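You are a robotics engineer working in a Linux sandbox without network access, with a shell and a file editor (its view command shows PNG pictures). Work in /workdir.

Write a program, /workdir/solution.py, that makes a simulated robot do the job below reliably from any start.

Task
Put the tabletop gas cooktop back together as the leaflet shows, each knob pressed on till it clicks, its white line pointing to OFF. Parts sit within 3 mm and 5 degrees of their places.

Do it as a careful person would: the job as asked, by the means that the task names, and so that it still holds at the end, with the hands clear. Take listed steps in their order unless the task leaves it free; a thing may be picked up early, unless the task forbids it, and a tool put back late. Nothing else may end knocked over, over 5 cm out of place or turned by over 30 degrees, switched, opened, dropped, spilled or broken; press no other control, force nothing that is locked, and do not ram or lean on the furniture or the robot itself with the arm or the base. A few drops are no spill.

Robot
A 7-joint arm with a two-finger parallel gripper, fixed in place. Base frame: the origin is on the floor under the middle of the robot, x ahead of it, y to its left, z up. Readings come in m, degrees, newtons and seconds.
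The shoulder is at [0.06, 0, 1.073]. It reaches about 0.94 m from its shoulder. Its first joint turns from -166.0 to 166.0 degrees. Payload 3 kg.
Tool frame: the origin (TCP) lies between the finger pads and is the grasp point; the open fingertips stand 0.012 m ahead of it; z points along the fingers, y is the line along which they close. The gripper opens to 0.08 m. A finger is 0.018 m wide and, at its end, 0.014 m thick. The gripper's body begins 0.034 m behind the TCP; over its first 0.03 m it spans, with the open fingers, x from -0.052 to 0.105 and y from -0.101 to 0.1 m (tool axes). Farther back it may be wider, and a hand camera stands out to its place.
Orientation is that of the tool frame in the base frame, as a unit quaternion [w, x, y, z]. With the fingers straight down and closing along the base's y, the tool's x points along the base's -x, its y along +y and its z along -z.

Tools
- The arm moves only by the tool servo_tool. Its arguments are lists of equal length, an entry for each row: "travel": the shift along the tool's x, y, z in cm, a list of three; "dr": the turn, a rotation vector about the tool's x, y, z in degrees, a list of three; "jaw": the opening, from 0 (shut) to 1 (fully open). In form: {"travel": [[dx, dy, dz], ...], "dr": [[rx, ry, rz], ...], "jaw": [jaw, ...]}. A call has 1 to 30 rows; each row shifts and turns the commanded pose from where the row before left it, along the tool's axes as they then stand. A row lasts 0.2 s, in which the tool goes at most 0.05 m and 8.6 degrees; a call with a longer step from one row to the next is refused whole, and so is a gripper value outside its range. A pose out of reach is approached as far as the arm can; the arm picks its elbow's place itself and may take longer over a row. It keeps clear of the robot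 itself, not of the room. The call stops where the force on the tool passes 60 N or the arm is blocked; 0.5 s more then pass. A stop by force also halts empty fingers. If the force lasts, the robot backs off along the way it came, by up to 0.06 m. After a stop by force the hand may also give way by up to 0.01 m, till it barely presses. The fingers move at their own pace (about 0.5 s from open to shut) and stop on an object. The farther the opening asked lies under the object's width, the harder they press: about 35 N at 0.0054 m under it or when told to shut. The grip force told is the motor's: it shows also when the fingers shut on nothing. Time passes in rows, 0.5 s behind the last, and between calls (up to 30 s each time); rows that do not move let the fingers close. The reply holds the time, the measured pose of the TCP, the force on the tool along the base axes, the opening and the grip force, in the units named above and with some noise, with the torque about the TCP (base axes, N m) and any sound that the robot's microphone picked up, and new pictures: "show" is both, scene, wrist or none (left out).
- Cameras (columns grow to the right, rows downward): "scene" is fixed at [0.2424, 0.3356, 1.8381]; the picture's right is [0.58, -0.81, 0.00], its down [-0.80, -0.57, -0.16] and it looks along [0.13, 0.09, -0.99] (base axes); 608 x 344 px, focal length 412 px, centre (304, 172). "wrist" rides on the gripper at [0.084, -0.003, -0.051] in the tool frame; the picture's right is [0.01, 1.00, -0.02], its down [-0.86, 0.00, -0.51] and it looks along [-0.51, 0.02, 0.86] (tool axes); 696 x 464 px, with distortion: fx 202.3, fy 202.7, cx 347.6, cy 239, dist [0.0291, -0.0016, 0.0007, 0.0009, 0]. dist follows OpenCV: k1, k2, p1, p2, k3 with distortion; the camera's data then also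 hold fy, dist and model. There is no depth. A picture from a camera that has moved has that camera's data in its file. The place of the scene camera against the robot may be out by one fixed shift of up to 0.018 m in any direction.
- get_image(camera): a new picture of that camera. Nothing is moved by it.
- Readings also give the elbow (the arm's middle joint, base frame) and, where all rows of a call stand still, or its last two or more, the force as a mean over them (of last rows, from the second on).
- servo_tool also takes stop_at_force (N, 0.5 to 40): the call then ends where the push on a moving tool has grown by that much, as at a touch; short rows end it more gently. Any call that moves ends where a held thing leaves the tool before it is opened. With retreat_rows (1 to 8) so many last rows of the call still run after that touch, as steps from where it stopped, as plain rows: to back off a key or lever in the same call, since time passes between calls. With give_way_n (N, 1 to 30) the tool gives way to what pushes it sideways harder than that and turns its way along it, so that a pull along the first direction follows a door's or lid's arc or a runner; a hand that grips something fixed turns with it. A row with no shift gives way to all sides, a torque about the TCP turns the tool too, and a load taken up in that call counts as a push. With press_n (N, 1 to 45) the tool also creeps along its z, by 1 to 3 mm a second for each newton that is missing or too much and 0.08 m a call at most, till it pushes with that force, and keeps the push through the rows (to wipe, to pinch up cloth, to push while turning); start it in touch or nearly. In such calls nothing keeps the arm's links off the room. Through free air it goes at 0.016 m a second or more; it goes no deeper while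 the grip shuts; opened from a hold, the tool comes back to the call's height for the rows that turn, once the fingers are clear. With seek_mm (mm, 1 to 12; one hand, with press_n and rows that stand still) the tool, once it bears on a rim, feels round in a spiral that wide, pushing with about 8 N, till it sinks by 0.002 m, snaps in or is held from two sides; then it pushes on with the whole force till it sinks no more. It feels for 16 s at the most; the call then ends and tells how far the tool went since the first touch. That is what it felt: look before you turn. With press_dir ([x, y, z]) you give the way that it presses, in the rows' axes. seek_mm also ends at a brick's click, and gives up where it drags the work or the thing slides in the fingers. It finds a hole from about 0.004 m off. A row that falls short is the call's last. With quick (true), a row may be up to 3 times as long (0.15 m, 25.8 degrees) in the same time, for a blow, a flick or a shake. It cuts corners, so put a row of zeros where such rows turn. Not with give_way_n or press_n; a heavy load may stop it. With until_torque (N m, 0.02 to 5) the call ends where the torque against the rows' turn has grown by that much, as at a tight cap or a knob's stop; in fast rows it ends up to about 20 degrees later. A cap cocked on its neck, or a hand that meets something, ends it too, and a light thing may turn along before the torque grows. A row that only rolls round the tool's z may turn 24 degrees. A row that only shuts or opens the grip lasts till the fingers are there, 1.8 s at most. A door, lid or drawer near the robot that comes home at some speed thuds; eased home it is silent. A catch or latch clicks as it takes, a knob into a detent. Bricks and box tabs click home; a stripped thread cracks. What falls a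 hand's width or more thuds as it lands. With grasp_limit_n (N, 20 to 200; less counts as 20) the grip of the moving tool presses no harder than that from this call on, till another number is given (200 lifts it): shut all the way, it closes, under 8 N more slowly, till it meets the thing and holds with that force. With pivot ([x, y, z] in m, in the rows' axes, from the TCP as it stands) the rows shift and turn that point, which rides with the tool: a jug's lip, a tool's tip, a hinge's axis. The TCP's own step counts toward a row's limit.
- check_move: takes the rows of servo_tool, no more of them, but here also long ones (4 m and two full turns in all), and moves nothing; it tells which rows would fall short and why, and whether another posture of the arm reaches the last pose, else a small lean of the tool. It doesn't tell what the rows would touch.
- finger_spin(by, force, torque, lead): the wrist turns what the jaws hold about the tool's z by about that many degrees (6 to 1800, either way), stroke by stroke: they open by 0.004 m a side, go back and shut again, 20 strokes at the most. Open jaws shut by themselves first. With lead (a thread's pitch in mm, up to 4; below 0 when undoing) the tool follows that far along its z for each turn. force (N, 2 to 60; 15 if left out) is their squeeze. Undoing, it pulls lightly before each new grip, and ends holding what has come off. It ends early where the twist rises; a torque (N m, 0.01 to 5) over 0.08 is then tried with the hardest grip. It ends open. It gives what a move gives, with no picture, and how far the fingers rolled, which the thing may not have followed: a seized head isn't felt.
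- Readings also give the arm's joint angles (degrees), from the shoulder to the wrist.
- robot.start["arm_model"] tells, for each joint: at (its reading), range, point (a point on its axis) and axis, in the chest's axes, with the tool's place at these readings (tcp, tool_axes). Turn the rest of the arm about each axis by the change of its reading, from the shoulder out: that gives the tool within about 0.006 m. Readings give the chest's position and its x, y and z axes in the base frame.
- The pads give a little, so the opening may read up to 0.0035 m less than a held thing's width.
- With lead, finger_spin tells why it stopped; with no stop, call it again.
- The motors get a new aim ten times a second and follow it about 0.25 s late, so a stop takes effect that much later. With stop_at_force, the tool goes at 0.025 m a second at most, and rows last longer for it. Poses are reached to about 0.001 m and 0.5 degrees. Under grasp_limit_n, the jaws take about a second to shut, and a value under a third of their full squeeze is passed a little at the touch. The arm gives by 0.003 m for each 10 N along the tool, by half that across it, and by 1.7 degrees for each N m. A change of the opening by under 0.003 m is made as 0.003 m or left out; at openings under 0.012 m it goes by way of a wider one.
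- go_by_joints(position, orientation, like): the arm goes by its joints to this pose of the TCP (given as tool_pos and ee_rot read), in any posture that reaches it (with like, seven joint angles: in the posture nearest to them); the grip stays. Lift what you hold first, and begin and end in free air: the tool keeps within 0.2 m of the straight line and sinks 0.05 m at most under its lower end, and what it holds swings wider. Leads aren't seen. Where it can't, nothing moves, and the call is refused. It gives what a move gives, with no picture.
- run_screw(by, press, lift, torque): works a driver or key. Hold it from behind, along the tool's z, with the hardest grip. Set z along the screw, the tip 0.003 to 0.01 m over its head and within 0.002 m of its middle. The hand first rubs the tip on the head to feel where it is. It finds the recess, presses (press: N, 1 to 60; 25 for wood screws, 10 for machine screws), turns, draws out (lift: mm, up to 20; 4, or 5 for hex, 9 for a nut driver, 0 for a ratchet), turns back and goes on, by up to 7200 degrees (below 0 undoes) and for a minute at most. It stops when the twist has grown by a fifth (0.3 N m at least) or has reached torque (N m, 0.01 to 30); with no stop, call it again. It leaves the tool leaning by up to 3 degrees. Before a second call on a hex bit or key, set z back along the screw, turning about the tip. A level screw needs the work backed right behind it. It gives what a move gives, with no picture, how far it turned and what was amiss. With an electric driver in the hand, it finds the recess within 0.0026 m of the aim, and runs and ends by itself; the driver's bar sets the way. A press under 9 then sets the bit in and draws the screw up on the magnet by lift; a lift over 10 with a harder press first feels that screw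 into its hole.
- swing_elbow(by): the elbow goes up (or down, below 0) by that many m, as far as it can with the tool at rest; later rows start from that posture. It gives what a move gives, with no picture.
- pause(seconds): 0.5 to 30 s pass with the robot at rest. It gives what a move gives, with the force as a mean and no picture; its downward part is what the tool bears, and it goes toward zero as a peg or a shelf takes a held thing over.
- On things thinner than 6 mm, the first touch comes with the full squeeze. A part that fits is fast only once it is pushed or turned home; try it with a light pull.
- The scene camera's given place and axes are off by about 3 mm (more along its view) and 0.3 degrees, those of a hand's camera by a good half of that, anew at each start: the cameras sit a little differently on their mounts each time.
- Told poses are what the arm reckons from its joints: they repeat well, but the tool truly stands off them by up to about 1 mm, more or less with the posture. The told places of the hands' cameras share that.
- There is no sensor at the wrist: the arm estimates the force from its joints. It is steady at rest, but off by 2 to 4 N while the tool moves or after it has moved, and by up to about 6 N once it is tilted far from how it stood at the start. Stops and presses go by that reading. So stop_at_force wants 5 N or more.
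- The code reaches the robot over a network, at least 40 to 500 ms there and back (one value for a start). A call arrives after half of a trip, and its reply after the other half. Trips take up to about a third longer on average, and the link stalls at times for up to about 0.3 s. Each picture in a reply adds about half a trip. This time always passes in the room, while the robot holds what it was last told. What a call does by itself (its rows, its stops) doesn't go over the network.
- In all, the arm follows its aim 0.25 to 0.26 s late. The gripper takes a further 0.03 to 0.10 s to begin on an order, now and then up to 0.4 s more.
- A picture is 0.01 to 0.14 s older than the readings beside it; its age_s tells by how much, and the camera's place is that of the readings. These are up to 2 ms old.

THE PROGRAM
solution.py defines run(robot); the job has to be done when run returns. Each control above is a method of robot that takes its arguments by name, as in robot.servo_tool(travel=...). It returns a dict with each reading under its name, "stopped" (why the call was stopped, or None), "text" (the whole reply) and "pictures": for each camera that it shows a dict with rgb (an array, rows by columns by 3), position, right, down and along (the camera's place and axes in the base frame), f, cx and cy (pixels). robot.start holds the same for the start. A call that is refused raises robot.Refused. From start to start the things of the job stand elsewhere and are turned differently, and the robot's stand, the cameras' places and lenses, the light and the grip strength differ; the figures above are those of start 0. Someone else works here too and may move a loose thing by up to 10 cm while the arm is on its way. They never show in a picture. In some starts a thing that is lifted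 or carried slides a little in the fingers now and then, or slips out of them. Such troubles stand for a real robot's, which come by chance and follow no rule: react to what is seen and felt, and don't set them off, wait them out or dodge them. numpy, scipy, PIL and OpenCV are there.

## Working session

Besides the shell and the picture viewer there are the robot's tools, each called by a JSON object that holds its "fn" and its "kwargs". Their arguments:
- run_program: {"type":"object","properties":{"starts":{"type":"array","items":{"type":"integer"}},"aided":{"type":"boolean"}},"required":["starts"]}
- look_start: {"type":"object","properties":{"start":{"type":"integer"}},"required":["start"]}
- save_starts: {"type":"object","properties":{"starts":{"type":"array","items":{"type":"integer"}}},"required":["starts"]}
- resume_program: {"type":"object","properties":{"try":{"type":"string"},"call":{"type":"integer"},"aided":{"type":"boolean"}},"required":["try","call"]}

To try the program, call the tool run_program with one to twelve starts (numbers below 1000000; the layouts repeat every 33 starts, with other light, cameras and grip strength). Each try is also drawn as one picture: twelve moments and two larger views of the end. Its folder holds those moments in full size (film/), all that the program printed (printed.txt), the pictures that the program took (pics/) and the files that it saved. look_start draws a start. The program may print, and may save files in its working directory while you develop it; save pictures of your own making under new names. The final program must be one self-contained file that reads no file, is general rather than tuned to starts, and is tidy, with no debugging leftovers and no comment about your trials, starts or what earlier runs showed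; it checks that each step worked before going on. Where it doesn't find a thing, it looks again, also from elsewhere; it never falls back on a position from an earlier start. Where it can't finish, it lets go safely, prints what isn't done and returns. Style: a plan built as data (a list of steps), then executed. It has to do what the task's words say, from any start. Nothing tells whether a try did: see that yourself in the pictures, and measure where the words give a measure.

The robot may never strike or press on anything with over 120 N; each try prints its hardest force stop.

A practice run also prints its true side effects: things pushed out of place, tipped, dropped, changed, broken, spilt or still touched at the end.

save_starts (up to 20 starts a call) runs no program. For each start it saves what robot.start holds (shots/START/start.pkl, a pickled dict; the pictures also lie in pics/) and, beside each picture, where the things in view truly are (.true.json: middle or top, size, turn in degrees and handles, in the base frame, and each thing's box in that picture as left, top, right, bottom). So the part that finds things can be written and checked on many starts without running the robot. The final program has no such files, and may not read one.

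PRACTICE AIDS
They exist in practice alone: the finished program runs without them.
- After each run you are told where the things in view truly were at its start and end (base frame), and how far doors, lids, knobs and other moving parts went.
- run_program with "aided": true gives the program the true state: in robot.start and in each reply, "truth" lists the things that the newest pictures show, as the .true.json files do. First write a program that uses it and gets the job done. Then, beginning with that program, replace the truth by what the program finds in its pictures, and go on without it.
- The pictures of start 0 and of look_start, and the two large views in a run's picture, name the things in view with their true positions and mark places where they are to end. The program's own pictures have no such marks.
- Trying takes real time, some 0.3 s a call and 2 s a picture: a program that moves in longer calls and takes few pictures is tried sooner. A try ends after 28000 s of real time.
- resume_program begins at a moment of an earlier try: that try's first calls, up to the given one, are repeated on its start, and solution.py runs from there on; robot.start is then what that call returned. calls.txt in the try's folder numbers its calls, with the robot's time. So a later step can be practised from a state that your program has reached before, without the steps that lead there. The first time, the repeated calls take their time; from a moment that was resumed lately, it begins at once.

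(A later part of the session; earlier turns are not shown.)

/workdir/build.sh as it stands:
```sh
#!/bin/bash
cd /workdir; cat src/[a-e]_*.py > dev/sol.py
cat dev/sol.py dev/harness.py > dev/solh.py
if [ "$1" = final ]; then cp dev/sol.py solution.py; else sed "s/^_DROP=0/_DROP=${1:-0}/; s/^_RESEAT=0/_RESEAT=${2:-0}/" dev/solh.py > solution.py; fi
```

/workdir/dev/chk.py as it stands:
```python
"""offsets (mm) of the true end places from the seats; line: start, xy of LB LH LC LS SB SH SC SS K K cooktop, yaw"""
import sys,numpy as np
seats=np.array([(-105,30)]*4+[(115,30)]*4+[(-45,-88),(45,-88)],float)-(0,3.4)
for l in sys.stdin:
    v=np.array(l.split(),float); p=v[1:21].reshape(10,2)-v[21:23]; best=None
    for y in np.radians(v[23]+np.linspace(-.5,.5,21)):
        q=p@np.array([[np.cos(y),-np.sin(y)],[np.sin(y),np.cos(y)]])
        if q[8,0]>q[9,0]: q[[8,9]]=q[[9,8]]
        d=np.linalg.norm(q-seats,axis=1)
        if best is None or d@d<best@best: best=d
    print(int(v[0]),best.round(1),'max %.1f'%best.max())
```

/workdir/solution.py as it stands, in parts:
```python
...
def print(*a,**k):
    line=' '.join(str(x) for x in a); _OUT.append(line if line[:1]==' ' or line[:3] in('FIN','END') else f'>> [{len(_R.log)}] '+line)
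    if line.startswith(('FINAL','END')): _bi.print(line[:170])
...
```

```bash
cd /workdir && for s in 91 92 93; do grep -B4 -A4 "seek_mm" runs/056_start$s/trace.txt | cut -c1-210; echo; done; echo; grep -c seek_mm runs/04[89]*/trace.txt runs/05[056]*/trace.txt | grep -v ":0"
```

```text
  [250 t=391 cpu=0.1] check_hold w=12.1 score 1.00 d=[-1.   0.1  0.6] r=[-0.  -0.1  0. ] ERR [-0.6  1.2  0.1] tilt 0.1/0 dyaw 0.0 at [ 406.9 -118.7  -25.6] yaw 166 lean 0.1
  [253 t=399 cpu=0.1] check_hold w=12.1 score 0.91 d=[-0.5 -0.1  0.7] r=[0.1 0.1 0. ] ERR [-0.7 -0.3  0.3] tilt 0.4/0 dyaw -0.1 at [ 45.4 -88.2  37.7] yaw -0 lean 0.4
  [255 t=401 cpu=0.1] check_hold w=12.1 score 0.72 d=[-0.4  0.   0.2] r=[-0.1 -0.  -0. ] ERR [-0.5 -0.9  0. ] tilt 0.4/0 dyaw -0.1 at [ 45.4 -87.8  20.3] yaw -0 lean 0.4
  [255 t=401 cpu=0.0] aim goal [0. 0.] off [ 0.2  0.1 18. ] twist 177 slack 215
      [258] ## servo_tool {'press_n': 10, 'seek_mm': 3} ['the tool went since the first touch: [-0.0002, -0.0018, 0.0002]', 'stopped in row 3: it sank and bears again, or is held from two sides; the commanded p
      [268] ## servo_tool {} ['heard: snap'] [-6.9, -13.7, 44.3] 0.0121
  [269 t=425 cpu=0.1] press_home 28.5:4 28.5:2 25.5:2 25.6:1 25.5:8 25.4:16 25.3:22 25.3:29 25.2:37 25.2:44 24.1:44* 24.2:4
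  [269] release at [ 46.  -89.2   1.1] yaw -0 lean 0.7 F [0.3, -0.3, 4.3]
  [275 t=437 cpu=0.1] seen_cooktop 1 views [0. 0.] yaw 0.00

  [224 t=302 cpu=0.1] check_hold w=12.2 score 0.90 d=[0.7 0.4 0.2] r=[ 0.3 -0.1 -0.1] ERR [-0.1 -0.1  0.8] tilt 0.1/0 dyaw 0.3 at [ 313.4 -113.   -24.6] yaw 113 lean 0.1
  [227 t=307 cpu=0.1] check_hold w=12.2 score 1.00 d=[ 0.4  0.1 -0.4] r=[-0.2  0.2 -0.1] ERR [-0.8  0.2  1.2] tilt 0.1/0 dyaw 0.4 at [-44.8 -87.   36.8] yaw 0 lean 0.1
  [229 t=308 cpu=0.1] check_hold w=12.2 score 1.00 d=[-0.1 -0.   0.1] r=[-0.   0.1  0.1] ERR [-0.5  0.5  1.1] tilt 0.2/0 dyaw -0.2 at [-44.8 -86.6  19.8] yaw -1 lean 0.2
  [229 t=308 cpu=0.0] aim goal [0.  0.1] off [ 0.8  0.5 17.2] twist -5 slack 164
      [232] ## servo_tool {'press_n': 10, 'seek_mm': 3} ['the tool went since the first touch: [-0.0004, -0.0008, 0.0004]', 'stopped in row 3: it sank and bears again, or is held from two sides; the commanded p
      [237] ## servo_tool {} ['heard: snap'] [-5.4, -1.9, 11.2] 0.0126
  [238 t=325 cpu=0.0] press_home 43.4:0 40.9:1 35.8:0 28.0:1 27.8:0 25.4:1 25.6:1 25.3:6 24.1:11* 24.2:3
  [238] release at [-45.3 -88.4   2.6] yaw 0 lean 1.2 F [-1.1, 0.3, 3.1]
  [243 t=329 cpu=0.1] seen_cooktop 1 views [0.5 0.7] yaw -0.16

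  [217 t=327 cpu=0.1] check_hold w=12.5 score 0.97 d=[-0.3  0.4 -0. ] r=[ 0.1 -0.2  0.1] ERR [0.5 0.4 0.8] tilt 0.4/0 dyaw 0.1 at [-422.5  -64.8  -25.4] yaw -100 lean 0.4
  [220 t=332 cpu=0.1] check_hold w=12.5 score 0.94 d=[-1.1  0.1  1.3] r=[ 0.   0.1 -0. ] ERR [-0.4 -1.5 -0.6] tilt 0.0/0 dyaw -0.5 at [-45.5 -89.3  35.2] yaw -0 lean 0.0
  [222 t=334 cpu=0.1] check_hold w=12.5 score 0.88 d=[-0.6  0.1  0.3] r=[-0.1 -0.1 -0. ] ERR [-0.7 -1.4 -0.7] tilt 0.2/0 dyaw -0.6 at [-44.9 -88.8  19.1] yaw -0 lean 0.2
  [222 t=334 cpu=0.0] aim goal [ 0. -0.] off [-0.2 -0.5 17. ] twist 176 slack 193
      [225] ## servo_tool {'press_n': 10, 'seek_mm': 3} ['the tool went since the first touch: [-0.0003, -0.0007, -0.0103]', 'heard: snap', 'stopped in row 3: it sank and bears again, or is held from two sides;
  [226 t=341 cpu=0.0] press_home -25.5:-1 -1.2:-2 56.4:-1 60.7:-0 45.1:-1 43.0:-1 36.9:1 26.4:-0* 26.4:-0
  [226] release at [-44.6 -89.6   0.5] yaw 0 lean 0.1 F [0.2, -1.4, -0.5]
  [232 t=352 cpu=0.1] seen_cooktop 1 views [-0.   1.5] yaw 0.06
  [232 t=352 cpu=0.3] sits left knob True 0.83 off [-0.   0.3 -0. ] ERR [0.9 0.4 0.4] tilt 0.0/0 dyaw 0.0


runs/048_start408/trace.txt:1
runs/048_start411/trace.txt:1
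runs/049_start430/trace.txt:1
runs/049_start435/trace.txt:1
runs/056_start91/trace.txt:1
runs/056_start92/trace.txt:1
runs/056_start93/trace.txt:1
```

```bash
cd /workdir && cp -r src dev/src_v10 && ./build.sh final && cp solution.py dev/final_v10.py && awk 'length>110' solution.py | wc -l && grep -cE "open\(|pickle|truth" solution.py; python -c "import solution; print('ok')"; md5sum solution.py
```

```text
0
0
ok
aaf2ac06008380a568907ec317c56203  solution.py
```

{"fn": "run_program", "kwargs": {"starts": [7001,7004,7007,7010,7013,7016,7019,7022,7025,7028,7030,7032]}}

```text
start 7001: the program ran to its end; ended at 425 s after 276 calls; force stops 0; side effects: none; picture: runs/057_start7001/film.png
truly, at the start (base frame, m): large drip bowl middle [0.329, 0.585, 0.754], turned -59.0 degrees; large burner head middle [0.506, 0.227, 0.755], turned -58.0 degrees; large burner cap middle [0.361, 0.427, 0.753], turned 162.0 degrees; large pan support middle [0.475, 0.685, 0.771], turned -59.0 degrees; small drip bowl middle [0.667, 0.018, 0.754], turned 124.0 degrees; small burner head middle [0.431, 0.377, 0.755], turned -4.0 degrees; small burner cap middle [0.543, 0.157, 0.753], turned 99.0 degrees; small pan support middle [0.861, 0.121, 0.771], turned 38.0 degrees; cooktop knob middle [0.263, 0.689, 0.758], turned -99.0 degrees; cooktop knob middle [0.791, 0.024, 0.758], turned -1.0 degrees
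truly, at the end (base frame, m): large drip bowl middle [0.578, 0.49, 0.804], turned -89.0 degrees; large burner head middle [0.577, 0.489, 0.812], turned 40.0 degrees; large burner cap middle [0.577, 0.489, 0.824], turned 118.0 degrees; large pan support middle [0.578, 0.49, 0.821], turned -59.0 degrees; small drip bowl middle [0.691, 0.3, 0.804], turned 139.0 degrees; small burner head middle [0.691, 0.301, 0.812], turned -14.0 degrees; small burner cap middle [0.69, 0.301, 0.824], turned 110.0 degrees; small pan support middle [0.691, 0.3, 0.821], turned 31.0 degrees; cooktop knob middle [0.508, 0.377, 0.81], turned -59.0 degrees; cooktop knob middle [0.554, 0.3, 0.81], turned -59.0 degrees; tabletop gas cooktop middle [0.61, 0.386, 0.778], turned -59.0 degrees; cooktop board middle [0.57, 0.362, 0.741], turned -59.0 degrees
small drip bowl: it has been moved

start 7004: the program ran to its end; ended at 431 s after 297 calls; force stops 0; side effects: none; picture: runs/057_start7004/film.png
truly, at the start (base frame, m): large drip bowl middle [0.217, 0.706, 0.767], turned -43.0 degrees; large burner head middle [0.423, 0.425, 0.768], turned 29.0 degrees; large burner cap middle [0.283, 0.568, 0.765], turned -65.0 degrees; large pan support middle [0.331, 0.841, 0.784], turned -43.0 degrees; small drip bowl middle [0.706, 0.209, 0.767], turned 107.0 degrees; small burner head middle [0.51, 0.38, 0.768], turned 144.0 degrees; small burner cap middle [0.362, 0.525, 0.765], turned 55.0 degrees; small pan support middle [0.831, 0.41, 0.784], turned 58.0 degrees; cooktop knob middle [0.127, 0.753, 0.771], turned 44.0 degrees; cooktop knob middle [0.892, 0.316, 0.771], turned -179.0 degrees
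truly, at the end (base frame, m): large drip bowl middle [0.482, 0.681, 0.817], turned -43.0 degrees; large burner head middle [0.482, 0.681, 0.825], turned 46.0 degrees; large burner cap middle [0.482, 0.68, 0.836], turned -66.0 degrees; large pan support middle [0.482, 0.682, 0.834], turned -43.0 degrees; small drip bowl middle [0.642, 0.529, 0.817], turned 125.0 degrees; small burner head middle [0.641, 0.53, 0.825], turned 151.0 degrees; small burner cap middle [0.641, 0.53, 0.836], turned 60.0 degrees; small pan support middle [0.642, 0.53, 0.834], turned 47.0 degrees; cooktop knob middle [0.445, 0.554, 0.823], turned -43.0 degrees; cooktop knob middle [0.51, 0.492, 0.823], turned -43.0 degrees; tabletop gas cooktop middle [0.541, 0.59, 0.791], turned -43.0 degrees; cooktop board middle [0.509, 0.556, 0.754], turned -43.0 degrees

start 7007: the program ran to its end; ended at 376 s after 278 calls; force stops 0; side effects: none; picture: runs/057_start7007/film.png
truly, at the start (base frame, m): large drip bowl middle [0.476, 0.475, 0.762], turned -79.0 degrees; large burner head middle [0.482, 0.117, 0.763], turned -155.0 degrees; large burner cap middle [0.453, 0.327, 0.761], turned -27.0 degrees; large pan support middle [0.648, 0.518, 0.779], turned -79.0 degrees; small drip bowl middle [0.551, -0.161, 0.762], turned -110.0 degrees; small burner head middle [0.533, -0.008, 0.763], turned 71.0 degrees; small burner cap middle [0.48, 0.231, 0.761], turned 46.0 degrees; small pan support middle [0.82, -0.136, 0.779], turned 124.0 degrees; cooktop knob middle [0.506, 0.592, 0.766], turned -82.0 degrees; cooktop knob middle [0.61, -0.271, 0.766], turned 168.0 degrees; tabletop gas cooktop middle [0.67, 0.192, 0.786], turned -79.0 degrees; cooktop board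 middle [0.625, 0.183, 0.749], turned -79.0 degrees
truly, at the end (base frame, m): large drip bowl middle [0.677, 0.3, 0.812], turned -112.0 degrees; large burner head middle [0.677, 0.3, 0.82], turned -70.0 degrees; large burner cap middle [0.677, 0.3, 0.832], turned -34.0 degrees; large pan support middle [0.677, 0.299, 0.829], turned -79.0 degrees; small drip bowl middle [0.717, 0.082, 0.812], turned -85.0 degrees; small burner head middle [0.717, 0.083, 0.82], turned 76.0 degrees; small burner cap middle [0.718, 0.083, 0.832], turned 40.0 degrees; small pan support middle [0.718, 0.083, 0.829], turned 101.0 degrees; cooktop knob middle [0.572, 0.219, 0.818], turned -79.0 degrees; cooktop knob middle [0.589, 0.13, 0.818], turned -79.0 degrees; tabletop gas cooktop middle [0.671, 0.192, 0.786], turned -79.0 degrees; cooktop board middle [0.625, 0.183, 0.749], turned -79.0 degrees

start 7010: the program ran to its end; ended at 513 s after 273 calls; force stops 0; side effects: none; picture: runs/057_start7010/film.png
truly, at the start (base frame, m): large drip bowl middle [0.09, 0.61, 0.753], turned -31.0 degrees; large burner head middle [0.38, 0.382, 0.754], turned -64.0 degrees; large burner cap middle [0.197, 0.479, 0.752], turned 68.0 degrees; large pan support middle [0.173, 0.766, 0.77], turned -31.0 degrees; small drip bowl middle [0.638, 0.262, 0.753], turned 105.0 degrees; small burner head middle [0.273, 0.438, 0.754], turned 13.0 degrees; small burner cap middle [0.479, 0.315, 0.752], turned -48.0 degrees; small pan support middle [0.792, 0.375, 0.77], turned 24.0 degrees; cooktop knob middle [-0.006, 0.661, 0.757], turned -176.0 degrees; cooktop knob middle [0.707, 0.195, 0.757], turned -78.0 degrees
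truly, at the end (base frame, m): large drip bowl middle [0.355, 0.641, 0.803], turned -46.0 degrees; large burner head middle [0.354, 0.641, 0.811], turned 39.0 degrees; large burner cap middle [0.355, 0.641, 0.823], turned 77.0 degrees; large pan support middle [0.355, 0.641, 0.82], turned -31.0 degrees; small drip bowl middle [0.543, 0.527, 0.803], turned 134.0 degrees; small burner head middle [0.543, 0.527, 0.811], turned 11.0 degrees; small burner cap middle [0.543, 0.528, 0.823], turned -35.0 degrees; small pan support middle [0.543, 0.526, 0.82], turned -31.0 degrees; cooktop knob middle [0.345, 0.509, 0.809], turned -31.0 degrees; cooktop knob middle [0.422, 0.462, 0.809], turned -31.0 degrees; tabletop gas cooktop middle [0.431, 0.564, 0.777], turned -31.0 degrees; cooktop board middle [0.407, 0.525, 0.74], turned -31.0 degrees

start 7013: the program ran to its end; ended at 636 s after 179 calls; force stops 0; side effects: hob bowl small on the floor; picture: runs/057_start7013/film.png
truly, at the start (base frame, m): large drip bowl middle [0.611, 0.246, 0.747], turned -101.0 degrees; large burner head middle [0.542, 0.1, 0.748], turned 143.0 degrees; large burner cap middle [0.49, -0.127, 0.746], turned 64.0 degrees; large pan support middle [0.786, 0.222, 0.764], turned -101.0 degrees; small drip bowl middle [0.446, -0.384, 0.747], turned -40.0 degrees; small burner head middle [0.541, 0.029, 0.748], turned 71.0 degrees; small burner cap middle [0.502, -0.192, 0.746], turned 115.0 degrees; small pan support middle [0.699, -0.471, 0.764], turned -11.0 degrees; cooktop knob middle [0.669, 0.362, 0.751], turned 14.0 degrees; cooktop knob middle [0.627, -0.337, 0.751], turned 151.0 degrees; tabletop gas cooktop middle [0.686, -0.089, 0.771], turned -101.0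 degrees; cooktop board middle [0.641, -0.081, 0.734], turned -101.0 degrees
truly, at the end (base frame, m): 
small drip bowl: the arm was stopped: stopped in row 1: the held thing left the tool; the commanded pose is now the measured one
small drip bowl: it isn't where it was seen
small drip bowl: it isn't where it was seen
small drip bowl: it isn't where it was seen
small drip bowl: it isn't where it was seen
small drip bowl: it isn't where it was seen
small drip bowl: it isn't where it was seen
small drip bowl: it has been moved
small drip bowl: it isn't where it was seen
small drip bowl: it isn't where it was seen
small drip bowl: it isn't where it was seen
small drip bowl: it isn't where it was seen
not done: small drip bowl
not done: large burner head
not done: small burner head
not done: large burner cap
not done: small burner cap
not done: large pan support
not done: small pan support
not done: left knob
not done: right knob

start 7016: the program ran to its end; ended at 371 s after 273 calls; force stops 0; side effects: none; picture: runs/057_start7016/film.png
truly, at the start (base frame, m): large drip bowl middle [0.107, 0.594, 0.753], turned -46.0 degrees; large burner head middle [0.327, 0.291, 0.754], turned 77.0 degrees; large burner cap middle [0.177, 0.466, 0.752], turned -95.0 degrees; large pan support middle [0.305, 0.762, 0.77], turned 155.0 degrees; small drip bowl middle [0.556, 0.082, 0.753], turned 26.0 degrees; small burner head middle [0.242, 0.387, 0.754], turned 47.0 degrees; small burner cap middle [0.405, 0.21, 0.752], turned 53.0 degrees; small pan support middle [0.692, 0.24, 0.77], turned 153.0 degrees; cooktop knob middle [0.07, 0.707, 0.757], turned -92.0 degrees; cooktop knob middle [0.715, 0.136, 0.757], turned -98.0 degrees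; tabletop gas cooktop middle [0.426, 0.463, 0.777], turned -46.0 degrees; cooktop board middle [0.393, 0.431, 0.74], turned -46.0 degrees
truly, at the end (base frame, m): large drip bowl middle [0.371, 0.557, 0.803], turned -76.0 degrees; large burner head middle [0.371, 0.557, 0.811], turned 153.0 degrees; large burner cap middle [0.371, 0.557, 0.823], turned -81.0 degrees; large pan support middle [0.371, 0.557, 0.82], turned 134.0 degrees; small drip bowl middle [0.524, 0.399, 0.803], turned 55.0 degrees; small burner head middle [0.524, 0.4, 0.811], turned 17.0 degrees; small burner cap middle [0.525, 0.4, 0.823], turned 64.0 degrees; small pan support middle [0.525, 0.399, 0.82], turned 134.0 degrees; cooktop knob middle [0.328, 0.432, 0.809], turned -46.0 degrees; cooktop knob middle [0.391, 0.367, 0.809], turned -47.0 degrees; tabletop gas cooktop middle [0.425, 0.464, 0.777], turned -46.0 degrees; cooktop board middle [0.393, 0.432, 0.74], turned -46.0 degrees

start 7019: the program ran to its end; ended at 397 s after 284 calls; force stops 0; side effects: none; picture: runs/057_start7019/film.png
truly, at the start (base frame, m): large drip bowl middle [0.437, 0.407, 0.755], turned -78.0 degrees; large burner head middle [0.408, 0.268, 0.756], turned -152.0 degrees; large burner cap middle [0.482, 0.044, 0.753], turned 137.0 degrees; large pan support middle [0.609, 0.453, 0.772], turned -78.0 degrees; small drip bowl middle [0.537, -0.196, 0.755], turned 4.0 degrees; small burner head middle [0.477, -0.053, 0.756], turned 128.0 degrees; small burner cap middle [0.444, 0.189, 0.753], turned 91.0 degrees; small pan support middle [0.768, -0.278, 0.772], turned -30.0 degrees; cooktop knob middle [0.46, 0.519, 0.759], turned 52.0 degrees; cooktop knob middle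 [0.752, -0.105, 0.759], turned 32.0 degrees; tabletop gas cooktop middle [0.637, 0.127, 0.779], turned -78.0 degrees; cooktop board middle [0.592, 0.117, 0.742], turned -78.0 degrees
truly, at the end (base frame, m): large drip bowl middle [0.642, 0.235, 0.805], turned -110.0 degrees; large burner head middle [0.642, 0.235, 0.813], turned -159.0 degrees; large burner cap middle [0.642, 0.235, 0.824], turned 145.0 degrees; large pan support middle [0.642, 0.234, 0.822], turned -78.0 degrees; small drip bowl middle [0.687, 0.019, 0.805], turned 31.0 degrees; small burner head middle [0.686, 0.019, 0.813], turned 143.0 degrees; small burner cap middle [0.685, 0.019, 0.824], turned 91.0 degrees; small pan support middle [0.686, 0.019, 0.822], turned -79.0 degrees; cooktop knob middle [0.557, 0.064, 0.811], turned -78.0 degrees; cooktop knob middle [0.538, 0.152, 0.811], turned -78.0 degrees; tabletop gas cooktop middle [0.637, 0.127, 0.779], turned -78.0 degrees; cooktop board middle [0.592, 0.118, 0.742], turned -78.0 degrees
large drip bowl: it has been moved

start 7022: the program ran to its end; ended at 422 s after 308 calls; force stops 0; side effects: none; picture: runs/057_start7022/film.png
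truly, at the start (base frame, m): large drip bowl middle [0.37, 0.596, 0.76], turned -56.0 degrees; large burner head middle [0.549, 0.253, 0.761], turned 98.0 degrees; large burner cap middle [0.386, 0.436, 0.758], turned 152.0 degrees; large pan support middle [0.511, 0.704, 0.777], turned -56.0 degrees; small drip bowl middle [0.729, 0.0, 0.76], turned -161.0 degrees; small burner head middle [0.476, 0.393, 0.761], turned 179.0 degrees; small burner cap middle [0.604, 0.18, 0.758], turned 44.0 degrees; small pan support middle [0.928, 0.181, 0.777], turned 177.0 degrees; cooktop knob middle [0.326, 0.741, 0.761], turned 165.0 degrees; cooktop knob middle [0.742, 0.089, 0.764], turned 56.0 degrees
truly, at the end (base frame, m): large drip bowl middle [0.624, 0.516, 0.81], turned -81.0 degrees; large burner head middle [0.625, 0.516, 0.818], turned -168.0 degrees; large burner cap middle [0.624, 0.516, 0.829], turned -177.0 degrees; large pan support middle [0.624, 0.515, 0.827], turned -146.0 degrees; small drip bowl middle [0.749, 0.334, 0.81], turned -141.0 degrees; small burner head middle [0.749, 0.334, 0.818], turned 162.0 degrees; small burner cap middle [0.749, 0.334, 0.829], turned 33.0 degrees; small pan support middle [0.75, 0.334, 0.827], turned 124.0 degrees; cooktop knob middle [0.612, 0.325, 0.816], turned -55.0 degrees; cooktop knob middle [0.561, 0.399, 0.816], turned -56.0 degrees; tabletop gas cooktop middle [0.662, 0.414, 0.784], turned -56.0 degrees; cooktop board middle [0.624, 0.388, 0.747], turned -56.0 degrees
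large pan support: the arm was stopped: stopped in row 3: the held thing left the tool; the commanded pose is now the measured one

start 7025: the program ran to its end; ended at 489 s after 279 calls; force stops 0; side effects: none; picture: runs/057_start7025/film.png
truly, at the start (base frame, m): large drip bowl middle [0.633, 0.293, 0.764], turned -92.0 degrees; large burner head middle [0.567, -0.081, 0.765], turned 35.0 degrees; large burner cap middle [0.569, 0.166, 0.763], turned 159.0 degrees; large pan support middle [0.81, 0.297, 0.781], turned -92.0 degrees; small drip bowl middle [0.586, -0.461, 0.764], turned -99.0 degrees; small burner head middle [0.585, 0.01, 0.765], turned 28.0 degrees; small burner cap middle [0.594, -0.155, 0.763], turned -104.0 degrees; small pan support middle [0.849, -0.357, 0.781], turned 51.0 degrees; cooktop knob middle [0.698, 0.398, 0.768], turned -89.0 degrees; cooktop knob middle [0.717, -0.444, 0.768], turned -167.0 degrees; cooktop board middle [0.714, -0.025, 0.751], turned -92.0 degrees; tabletop gas cooktop middle [0.76, -0.027, 0.788], turned -92.0 degrees
truly, at the end (base frame, m): large drip bowl middle [0.79, 0.078, 0.814], turned -108.0 degrees; large burner head middle [0.789, 0.077, 0.822], turned 137.0 degrees; large burner cap middle [0.79, 0.077, 0.834], turned 170.0 degrees; large pan support middle [0.79, 0.078, 0.831], turned -92.0 degrees; small drip bowl middle [0.782, -0.143, 0.814], turned -71.0 degrees; small burner head middle [0.782, -0.142, 0.822], turned 27.0 degrees; small burner cap middle [0.782, -0.142, 0.834], turned -115.0 degrees; small pan support middle [0.783, -0.143, 0.831], turned -2.0 degrees; cooktop knob middle [0.67, 0.021, 0.82], turned -92.0 degrees; cooktop knob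 middle [0.667, -0.068, 0.82], turned -92.0 degrees; tabletop gas cooktop middle [0.76, -0.027, 0.788], turned -92.0 degrees; cooktop board middle [0.714, -0.025, 0.751], turned -92.0 degrees

start 7028: the program ran to its end; ended at 455 s after 276 calls; force stops 0; side effects: none; picture: runs/057_start7028/film.png
truly, at the start (base frame, m): large drip bowl middle [0.533, 0.217, 0.75], turned -96.0 degrees; large burner head middle [0.456, -0.14, 0.751], turned 175.0 degrees; large burner cap middle [0.458, 0.123, 0.749], turned -140.0 degrees; large pan support middle [0.71, 0.208, 0.767], turned -96.0 degrees; small drip bowl middle [0.459, -0.428, 0.75], turned 35.0 degrees; small burner head middle [0.441, -0.311, 0.751], turned 174.0 degrees; small burner cap middle [0.482, 0.009, 0.749], turned -8.0 degrees; small pan support middle [0.686, -0.518, 0.767], turned -99.0 degrees; cooktop knob middle [0.515, 0.355, 0.754], turned 90.0 degrees; cooktop knob middle [0.547, -0.545, 0.754], turned -70.0 degrees; tabletop gas cooktop middle [0.635, -0.111, 0.774], turned -96.0 degrees; cooktop board middle [0.589, -0.106, 0.737], turned -96.0 degrees
truly, at the end (base frame, m): large drip bowl middle [0.673, -0.011, 0.8], turned -117.0 degrees; large burner head middle [0.673, -0.01, 0.808], turned -88.0 degrees; large burner cap middle [0.672, -0.01, 0.82], turned -146.0 degrees; large pan support middle [0.672, -0.01, 0.817], turned -96.0 degrees; small drip bowl middle [0.647, -0.229, 0.8], turned 59.0 degrees; small burner head middle [0.647, -0.229, 0.808], turned 175.0 degrees; small burner cap middle [0.647, -0.228, 0.82], turned -27.0 degrees; small pan support middle [0.647, -0.229, 0.817], turned -96.0 degrees; cooktop knob middle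 [0.548, -0.057, 0.806], turned -95.0 degrees; cooktop knob middle [0.537, -0.146, 0.806], turned -96.0 degrees; tabletop gas cooktop middle [0.634, -0.112, 0.774], turned -96.0 degrees; cooktop board middle [0.588, -0.106, 0.737], turned -96.0 degrees
small drip bowl: it has been moved

start 7030: the program ran to its end; ended at 447 s after 288 calls; force stops 0; side effects: none; picture: runs/057_start7030/film.png
truly, at the start (base frame, m): large drip bowl middle [0.574, 0.509, 0.76], turned -80.0 degrees; large burner head middle [0.523, 0.333, 0.761], turned -12.0 degrees; large burner cap middle [0.605, 0.126, 0.758], turned -26.0 degrees; large pan support middle [0.747, 0.549, 0.777], turned -80.0 degrees; small drip bowl middle [0.682, -0.246, 0.76], turned -70.0 degrees; small burner head middle [0.602, 0.038, 0.761], turned 104.0 degrees; small burner cap middle [0.565, 0.251, 0.758], turned -114.0 degrees; small pan support middle [0.916, -0.177, 0.777], turned -124.0 degrees; cooktop knob middle [0.569, 0.624, 0.764], turned -72.0 degrees; cooktop knob middle [0.708, -0.149, 0.764], turned 111.0 degrees
truly, at the end (base frame, m): large drip bowl middle [0.772, 0.329, 0.81], turned -87.0 degrees; large burner head middle [0.772, 0.329, 0.818], turned 52.0 degrees; large burner cap middle [0.772, 0.329, 0.829], turned -16.0 degrees; large pan support middle [0.772, 0.328, 0.827], turned -80.0 degrees; small drip bowl middle [0.809, 0.112, 0.81], turned -31.0 degrees; small burner head middle [0.809, 0.112, 0.818], turned 107.0 degrees; small burner cap middle [0.809, 0.112, 0.829], turned -135.0 degrees; small pan support middle [0.808, 0.112, 0.827], turned -170.0 degrees; cooktop knob middle [0.665, 0.25, 0.816], turned -81.0 degrees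; cooktop knob middle [0.681, 0.161, 0.816], turned -80.0 degrees; tabletop gas cooktop middle [0.764, 0.221, 0.784], turned -80.0 degrees; cooktop board middle [0.718, 0.214, 0.747], turned -80.0 degrees

start 7032: the program ran to its end; ended at 441 s after 321 calls; force stops 0; side effects: none; picture: runs/057_start7032/film.png
truly, at the start (base frame, m): large drip bowl middle [0.089, 0.601, 0.751], turned -40.0 degrees; large burner head middle [0.348, 0.341, 0.752], turned -51.0 degrees; large burner cap middle [0.168, 0.465, 0.75], turned -36.0 degrees; large pan support middle [0.195, 0.743, 0.768], turned -40.0 degrees; small drip bowl middle [0.616, 0.217, 0.751], turned -142.0 degrees; small burner head middle [0.264, 0.403, 0.752], turned 36.0 degrees; small burner cap middle [0.406, 0.267, 0.75], turned 58.0 degrees; small pan support middle [0.71, 0.311, 0.768], turned 166.0 degrees; cooktop knob middle [-0.014, 0.698, 0.754], turned -130.0 degrees; cooktop knob middle [0.705, 0.157, 0.755], turned -132.0 degrees
truly, at the end (base frame, m): large drip bowl middle [0.353, 0.591, 0.801], turned -65.0 degrees; large burner head middle [0.352, 0.591, 0.809], turned 44.0 degrees; large burner cap middle [0.352, 0.591, 0.821], turned -50.0 degrees; large pan support middle [0.353, 0.591, 0.818], turned -39.0 degrees; small drip bowl middle [0.522, 0.45, 0.801], turned -123.0 degrees; small burner head middle [0.521, 0.451, 0.809], turned 19.0 degrees; small burner cap middle [0.521, 0.451, 0.821], turned 69.0 degrees; small pan support middle [0.522, 0.449, 0.818], turned 141.0 degrees; cooktop knob middle [0.323, 0.462, 0.808], turned -40.0 degrees; cooktop knob middle [0.392, 0.404, 0.808], turned -40.0 degrees; tabletop gas cooktop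 middle [0.416, 0.504, 0.775], turned -40.0 degrees; cooktop board middle [0.39, 0.47, 0.738], turned -40.0 degrees
large burner cap: the arm was stopped: stopped in row 7: the held thing left the tool; the commanded pose is now the measured one
large burner cap: the arm was stopped: stopped in row 4: the held thing left the tool; the commanded pose is now the measured one
```

```bash
cd /workdir; cmp solution.py dev/final_v10.py && echo same; python dev/chk.py <<EOF
7001 578 490 577 489 577 489 578 490 691 300 691 301 690 301 691 300 508 377 554 300 610 386 -59
7004 482 681 482 681 482 680 482 682 642 529 641 530 641 530 642 530 445 554 510 492 541 590 -43
7007 677 300 677 300 677 300 677 299 717 82 717 83 718 83 718 83 572 219 589 130 671 192 -79
7010 355 641 354 641 355 641 355 641 543 527 543 527 543 528 543 526 345 509 422 462 431 564 -31
7016 371 557 371 557 371 557 371 557 524 399 524 400 525 400 525 399 328 432 391 367 425 464 -46
7019 642 235 642 235 642 235 642 234 687 19 686 19 685 19 686 19 557 64 538 152 637 127 -78
7022 624 516 625 516 624 516 624 515 749 334 749 334 749 334 750 334 612 325 561 399 662 414 -56
7025 790 78 789 77 790 77 790 78 782 -143 782 -142 782 -142 783 -143 670 21 667 -68 760 -27 -92
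7028 673 -11 673 -10 672 -10 672 -10 647 -229 647 -229 647 -228 647 -229 548 -57 537 -146 634 -112 -96
7030 772 329 772 329 772 329 772 328 809 112 809 112 809 112 808 112 665 250 681 161 764 221 -80
7032 353 591 352 591 352 591 353 591 522 450 521 451 521 451 522 449 323 462 392 404 416 504 -40
EOF
ls; ls runs 2>/dev/null | tail -15; wc -l solution.py src/*
```

```text
same
7001 [0.9 2.  2.  0.9 1.4 1.  2.  1.4 0.8 0.9] max 2.0
7004 [1.2 1.2 1.9 1.2 1.5 1.8 1.8 0.8 0.8 1.1] max 1.9
7007 [0.9 0.9 0.9 1.4 2.2 1.5 0.8 0.8 1.  1.1] max 2.2
7010 [0.1 1.  0.1 0.1 0.2 0.2 0.8 1.2 0.2 0.5] max 1.2
7016 [0.8 0.8 0.8 0.8 1.1 0.3 0.8 1.3 0.5 1. ] max 1.3
7019 [0.2 0.2 0.2 1.2 1.1 0.7 1.3 0.7 0.9 0.8] max 1.3
7022 [0.6 0.7 0.6 0.7 0.3 0.3 0.3 1.  0.4 0.2] max 1.0
7025 [1.  1.2 0.2 1.  0.7 1.1 1.1 0.4 0.2 0.9] max 1.2
7028 [0.8 1.  0.8 0.8 0.5 0.5 1.3 0.5 0.3 1.2] max 1.3
7030 [0.6 0.6 0.6 1.2 0.5 0.5 0.5 1.5 1.4 0.5] max 1.5
7032 [0.9 0.7 0.7 0.9 1.  0.4 0.4 1.9 0.6 1. ] max 1.9
build.sh
dev
pics
runs
shots
solution.py
src
start0
056_start96
056_start97
056_start98
057_start7001
057_start7004
057_start7007
057_start7010
057_start7013
057_start7016
057_start7019
057_start7022
057_start7025
057_start7028
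057_start7030
057_start7032
  1847 solution.py
   318 src/a_geometry.py
   310 src/b_vision.py
   229 src/c_world.py
   163 src/d_arm.py
   827 src/e_job.py
  3694 total
```

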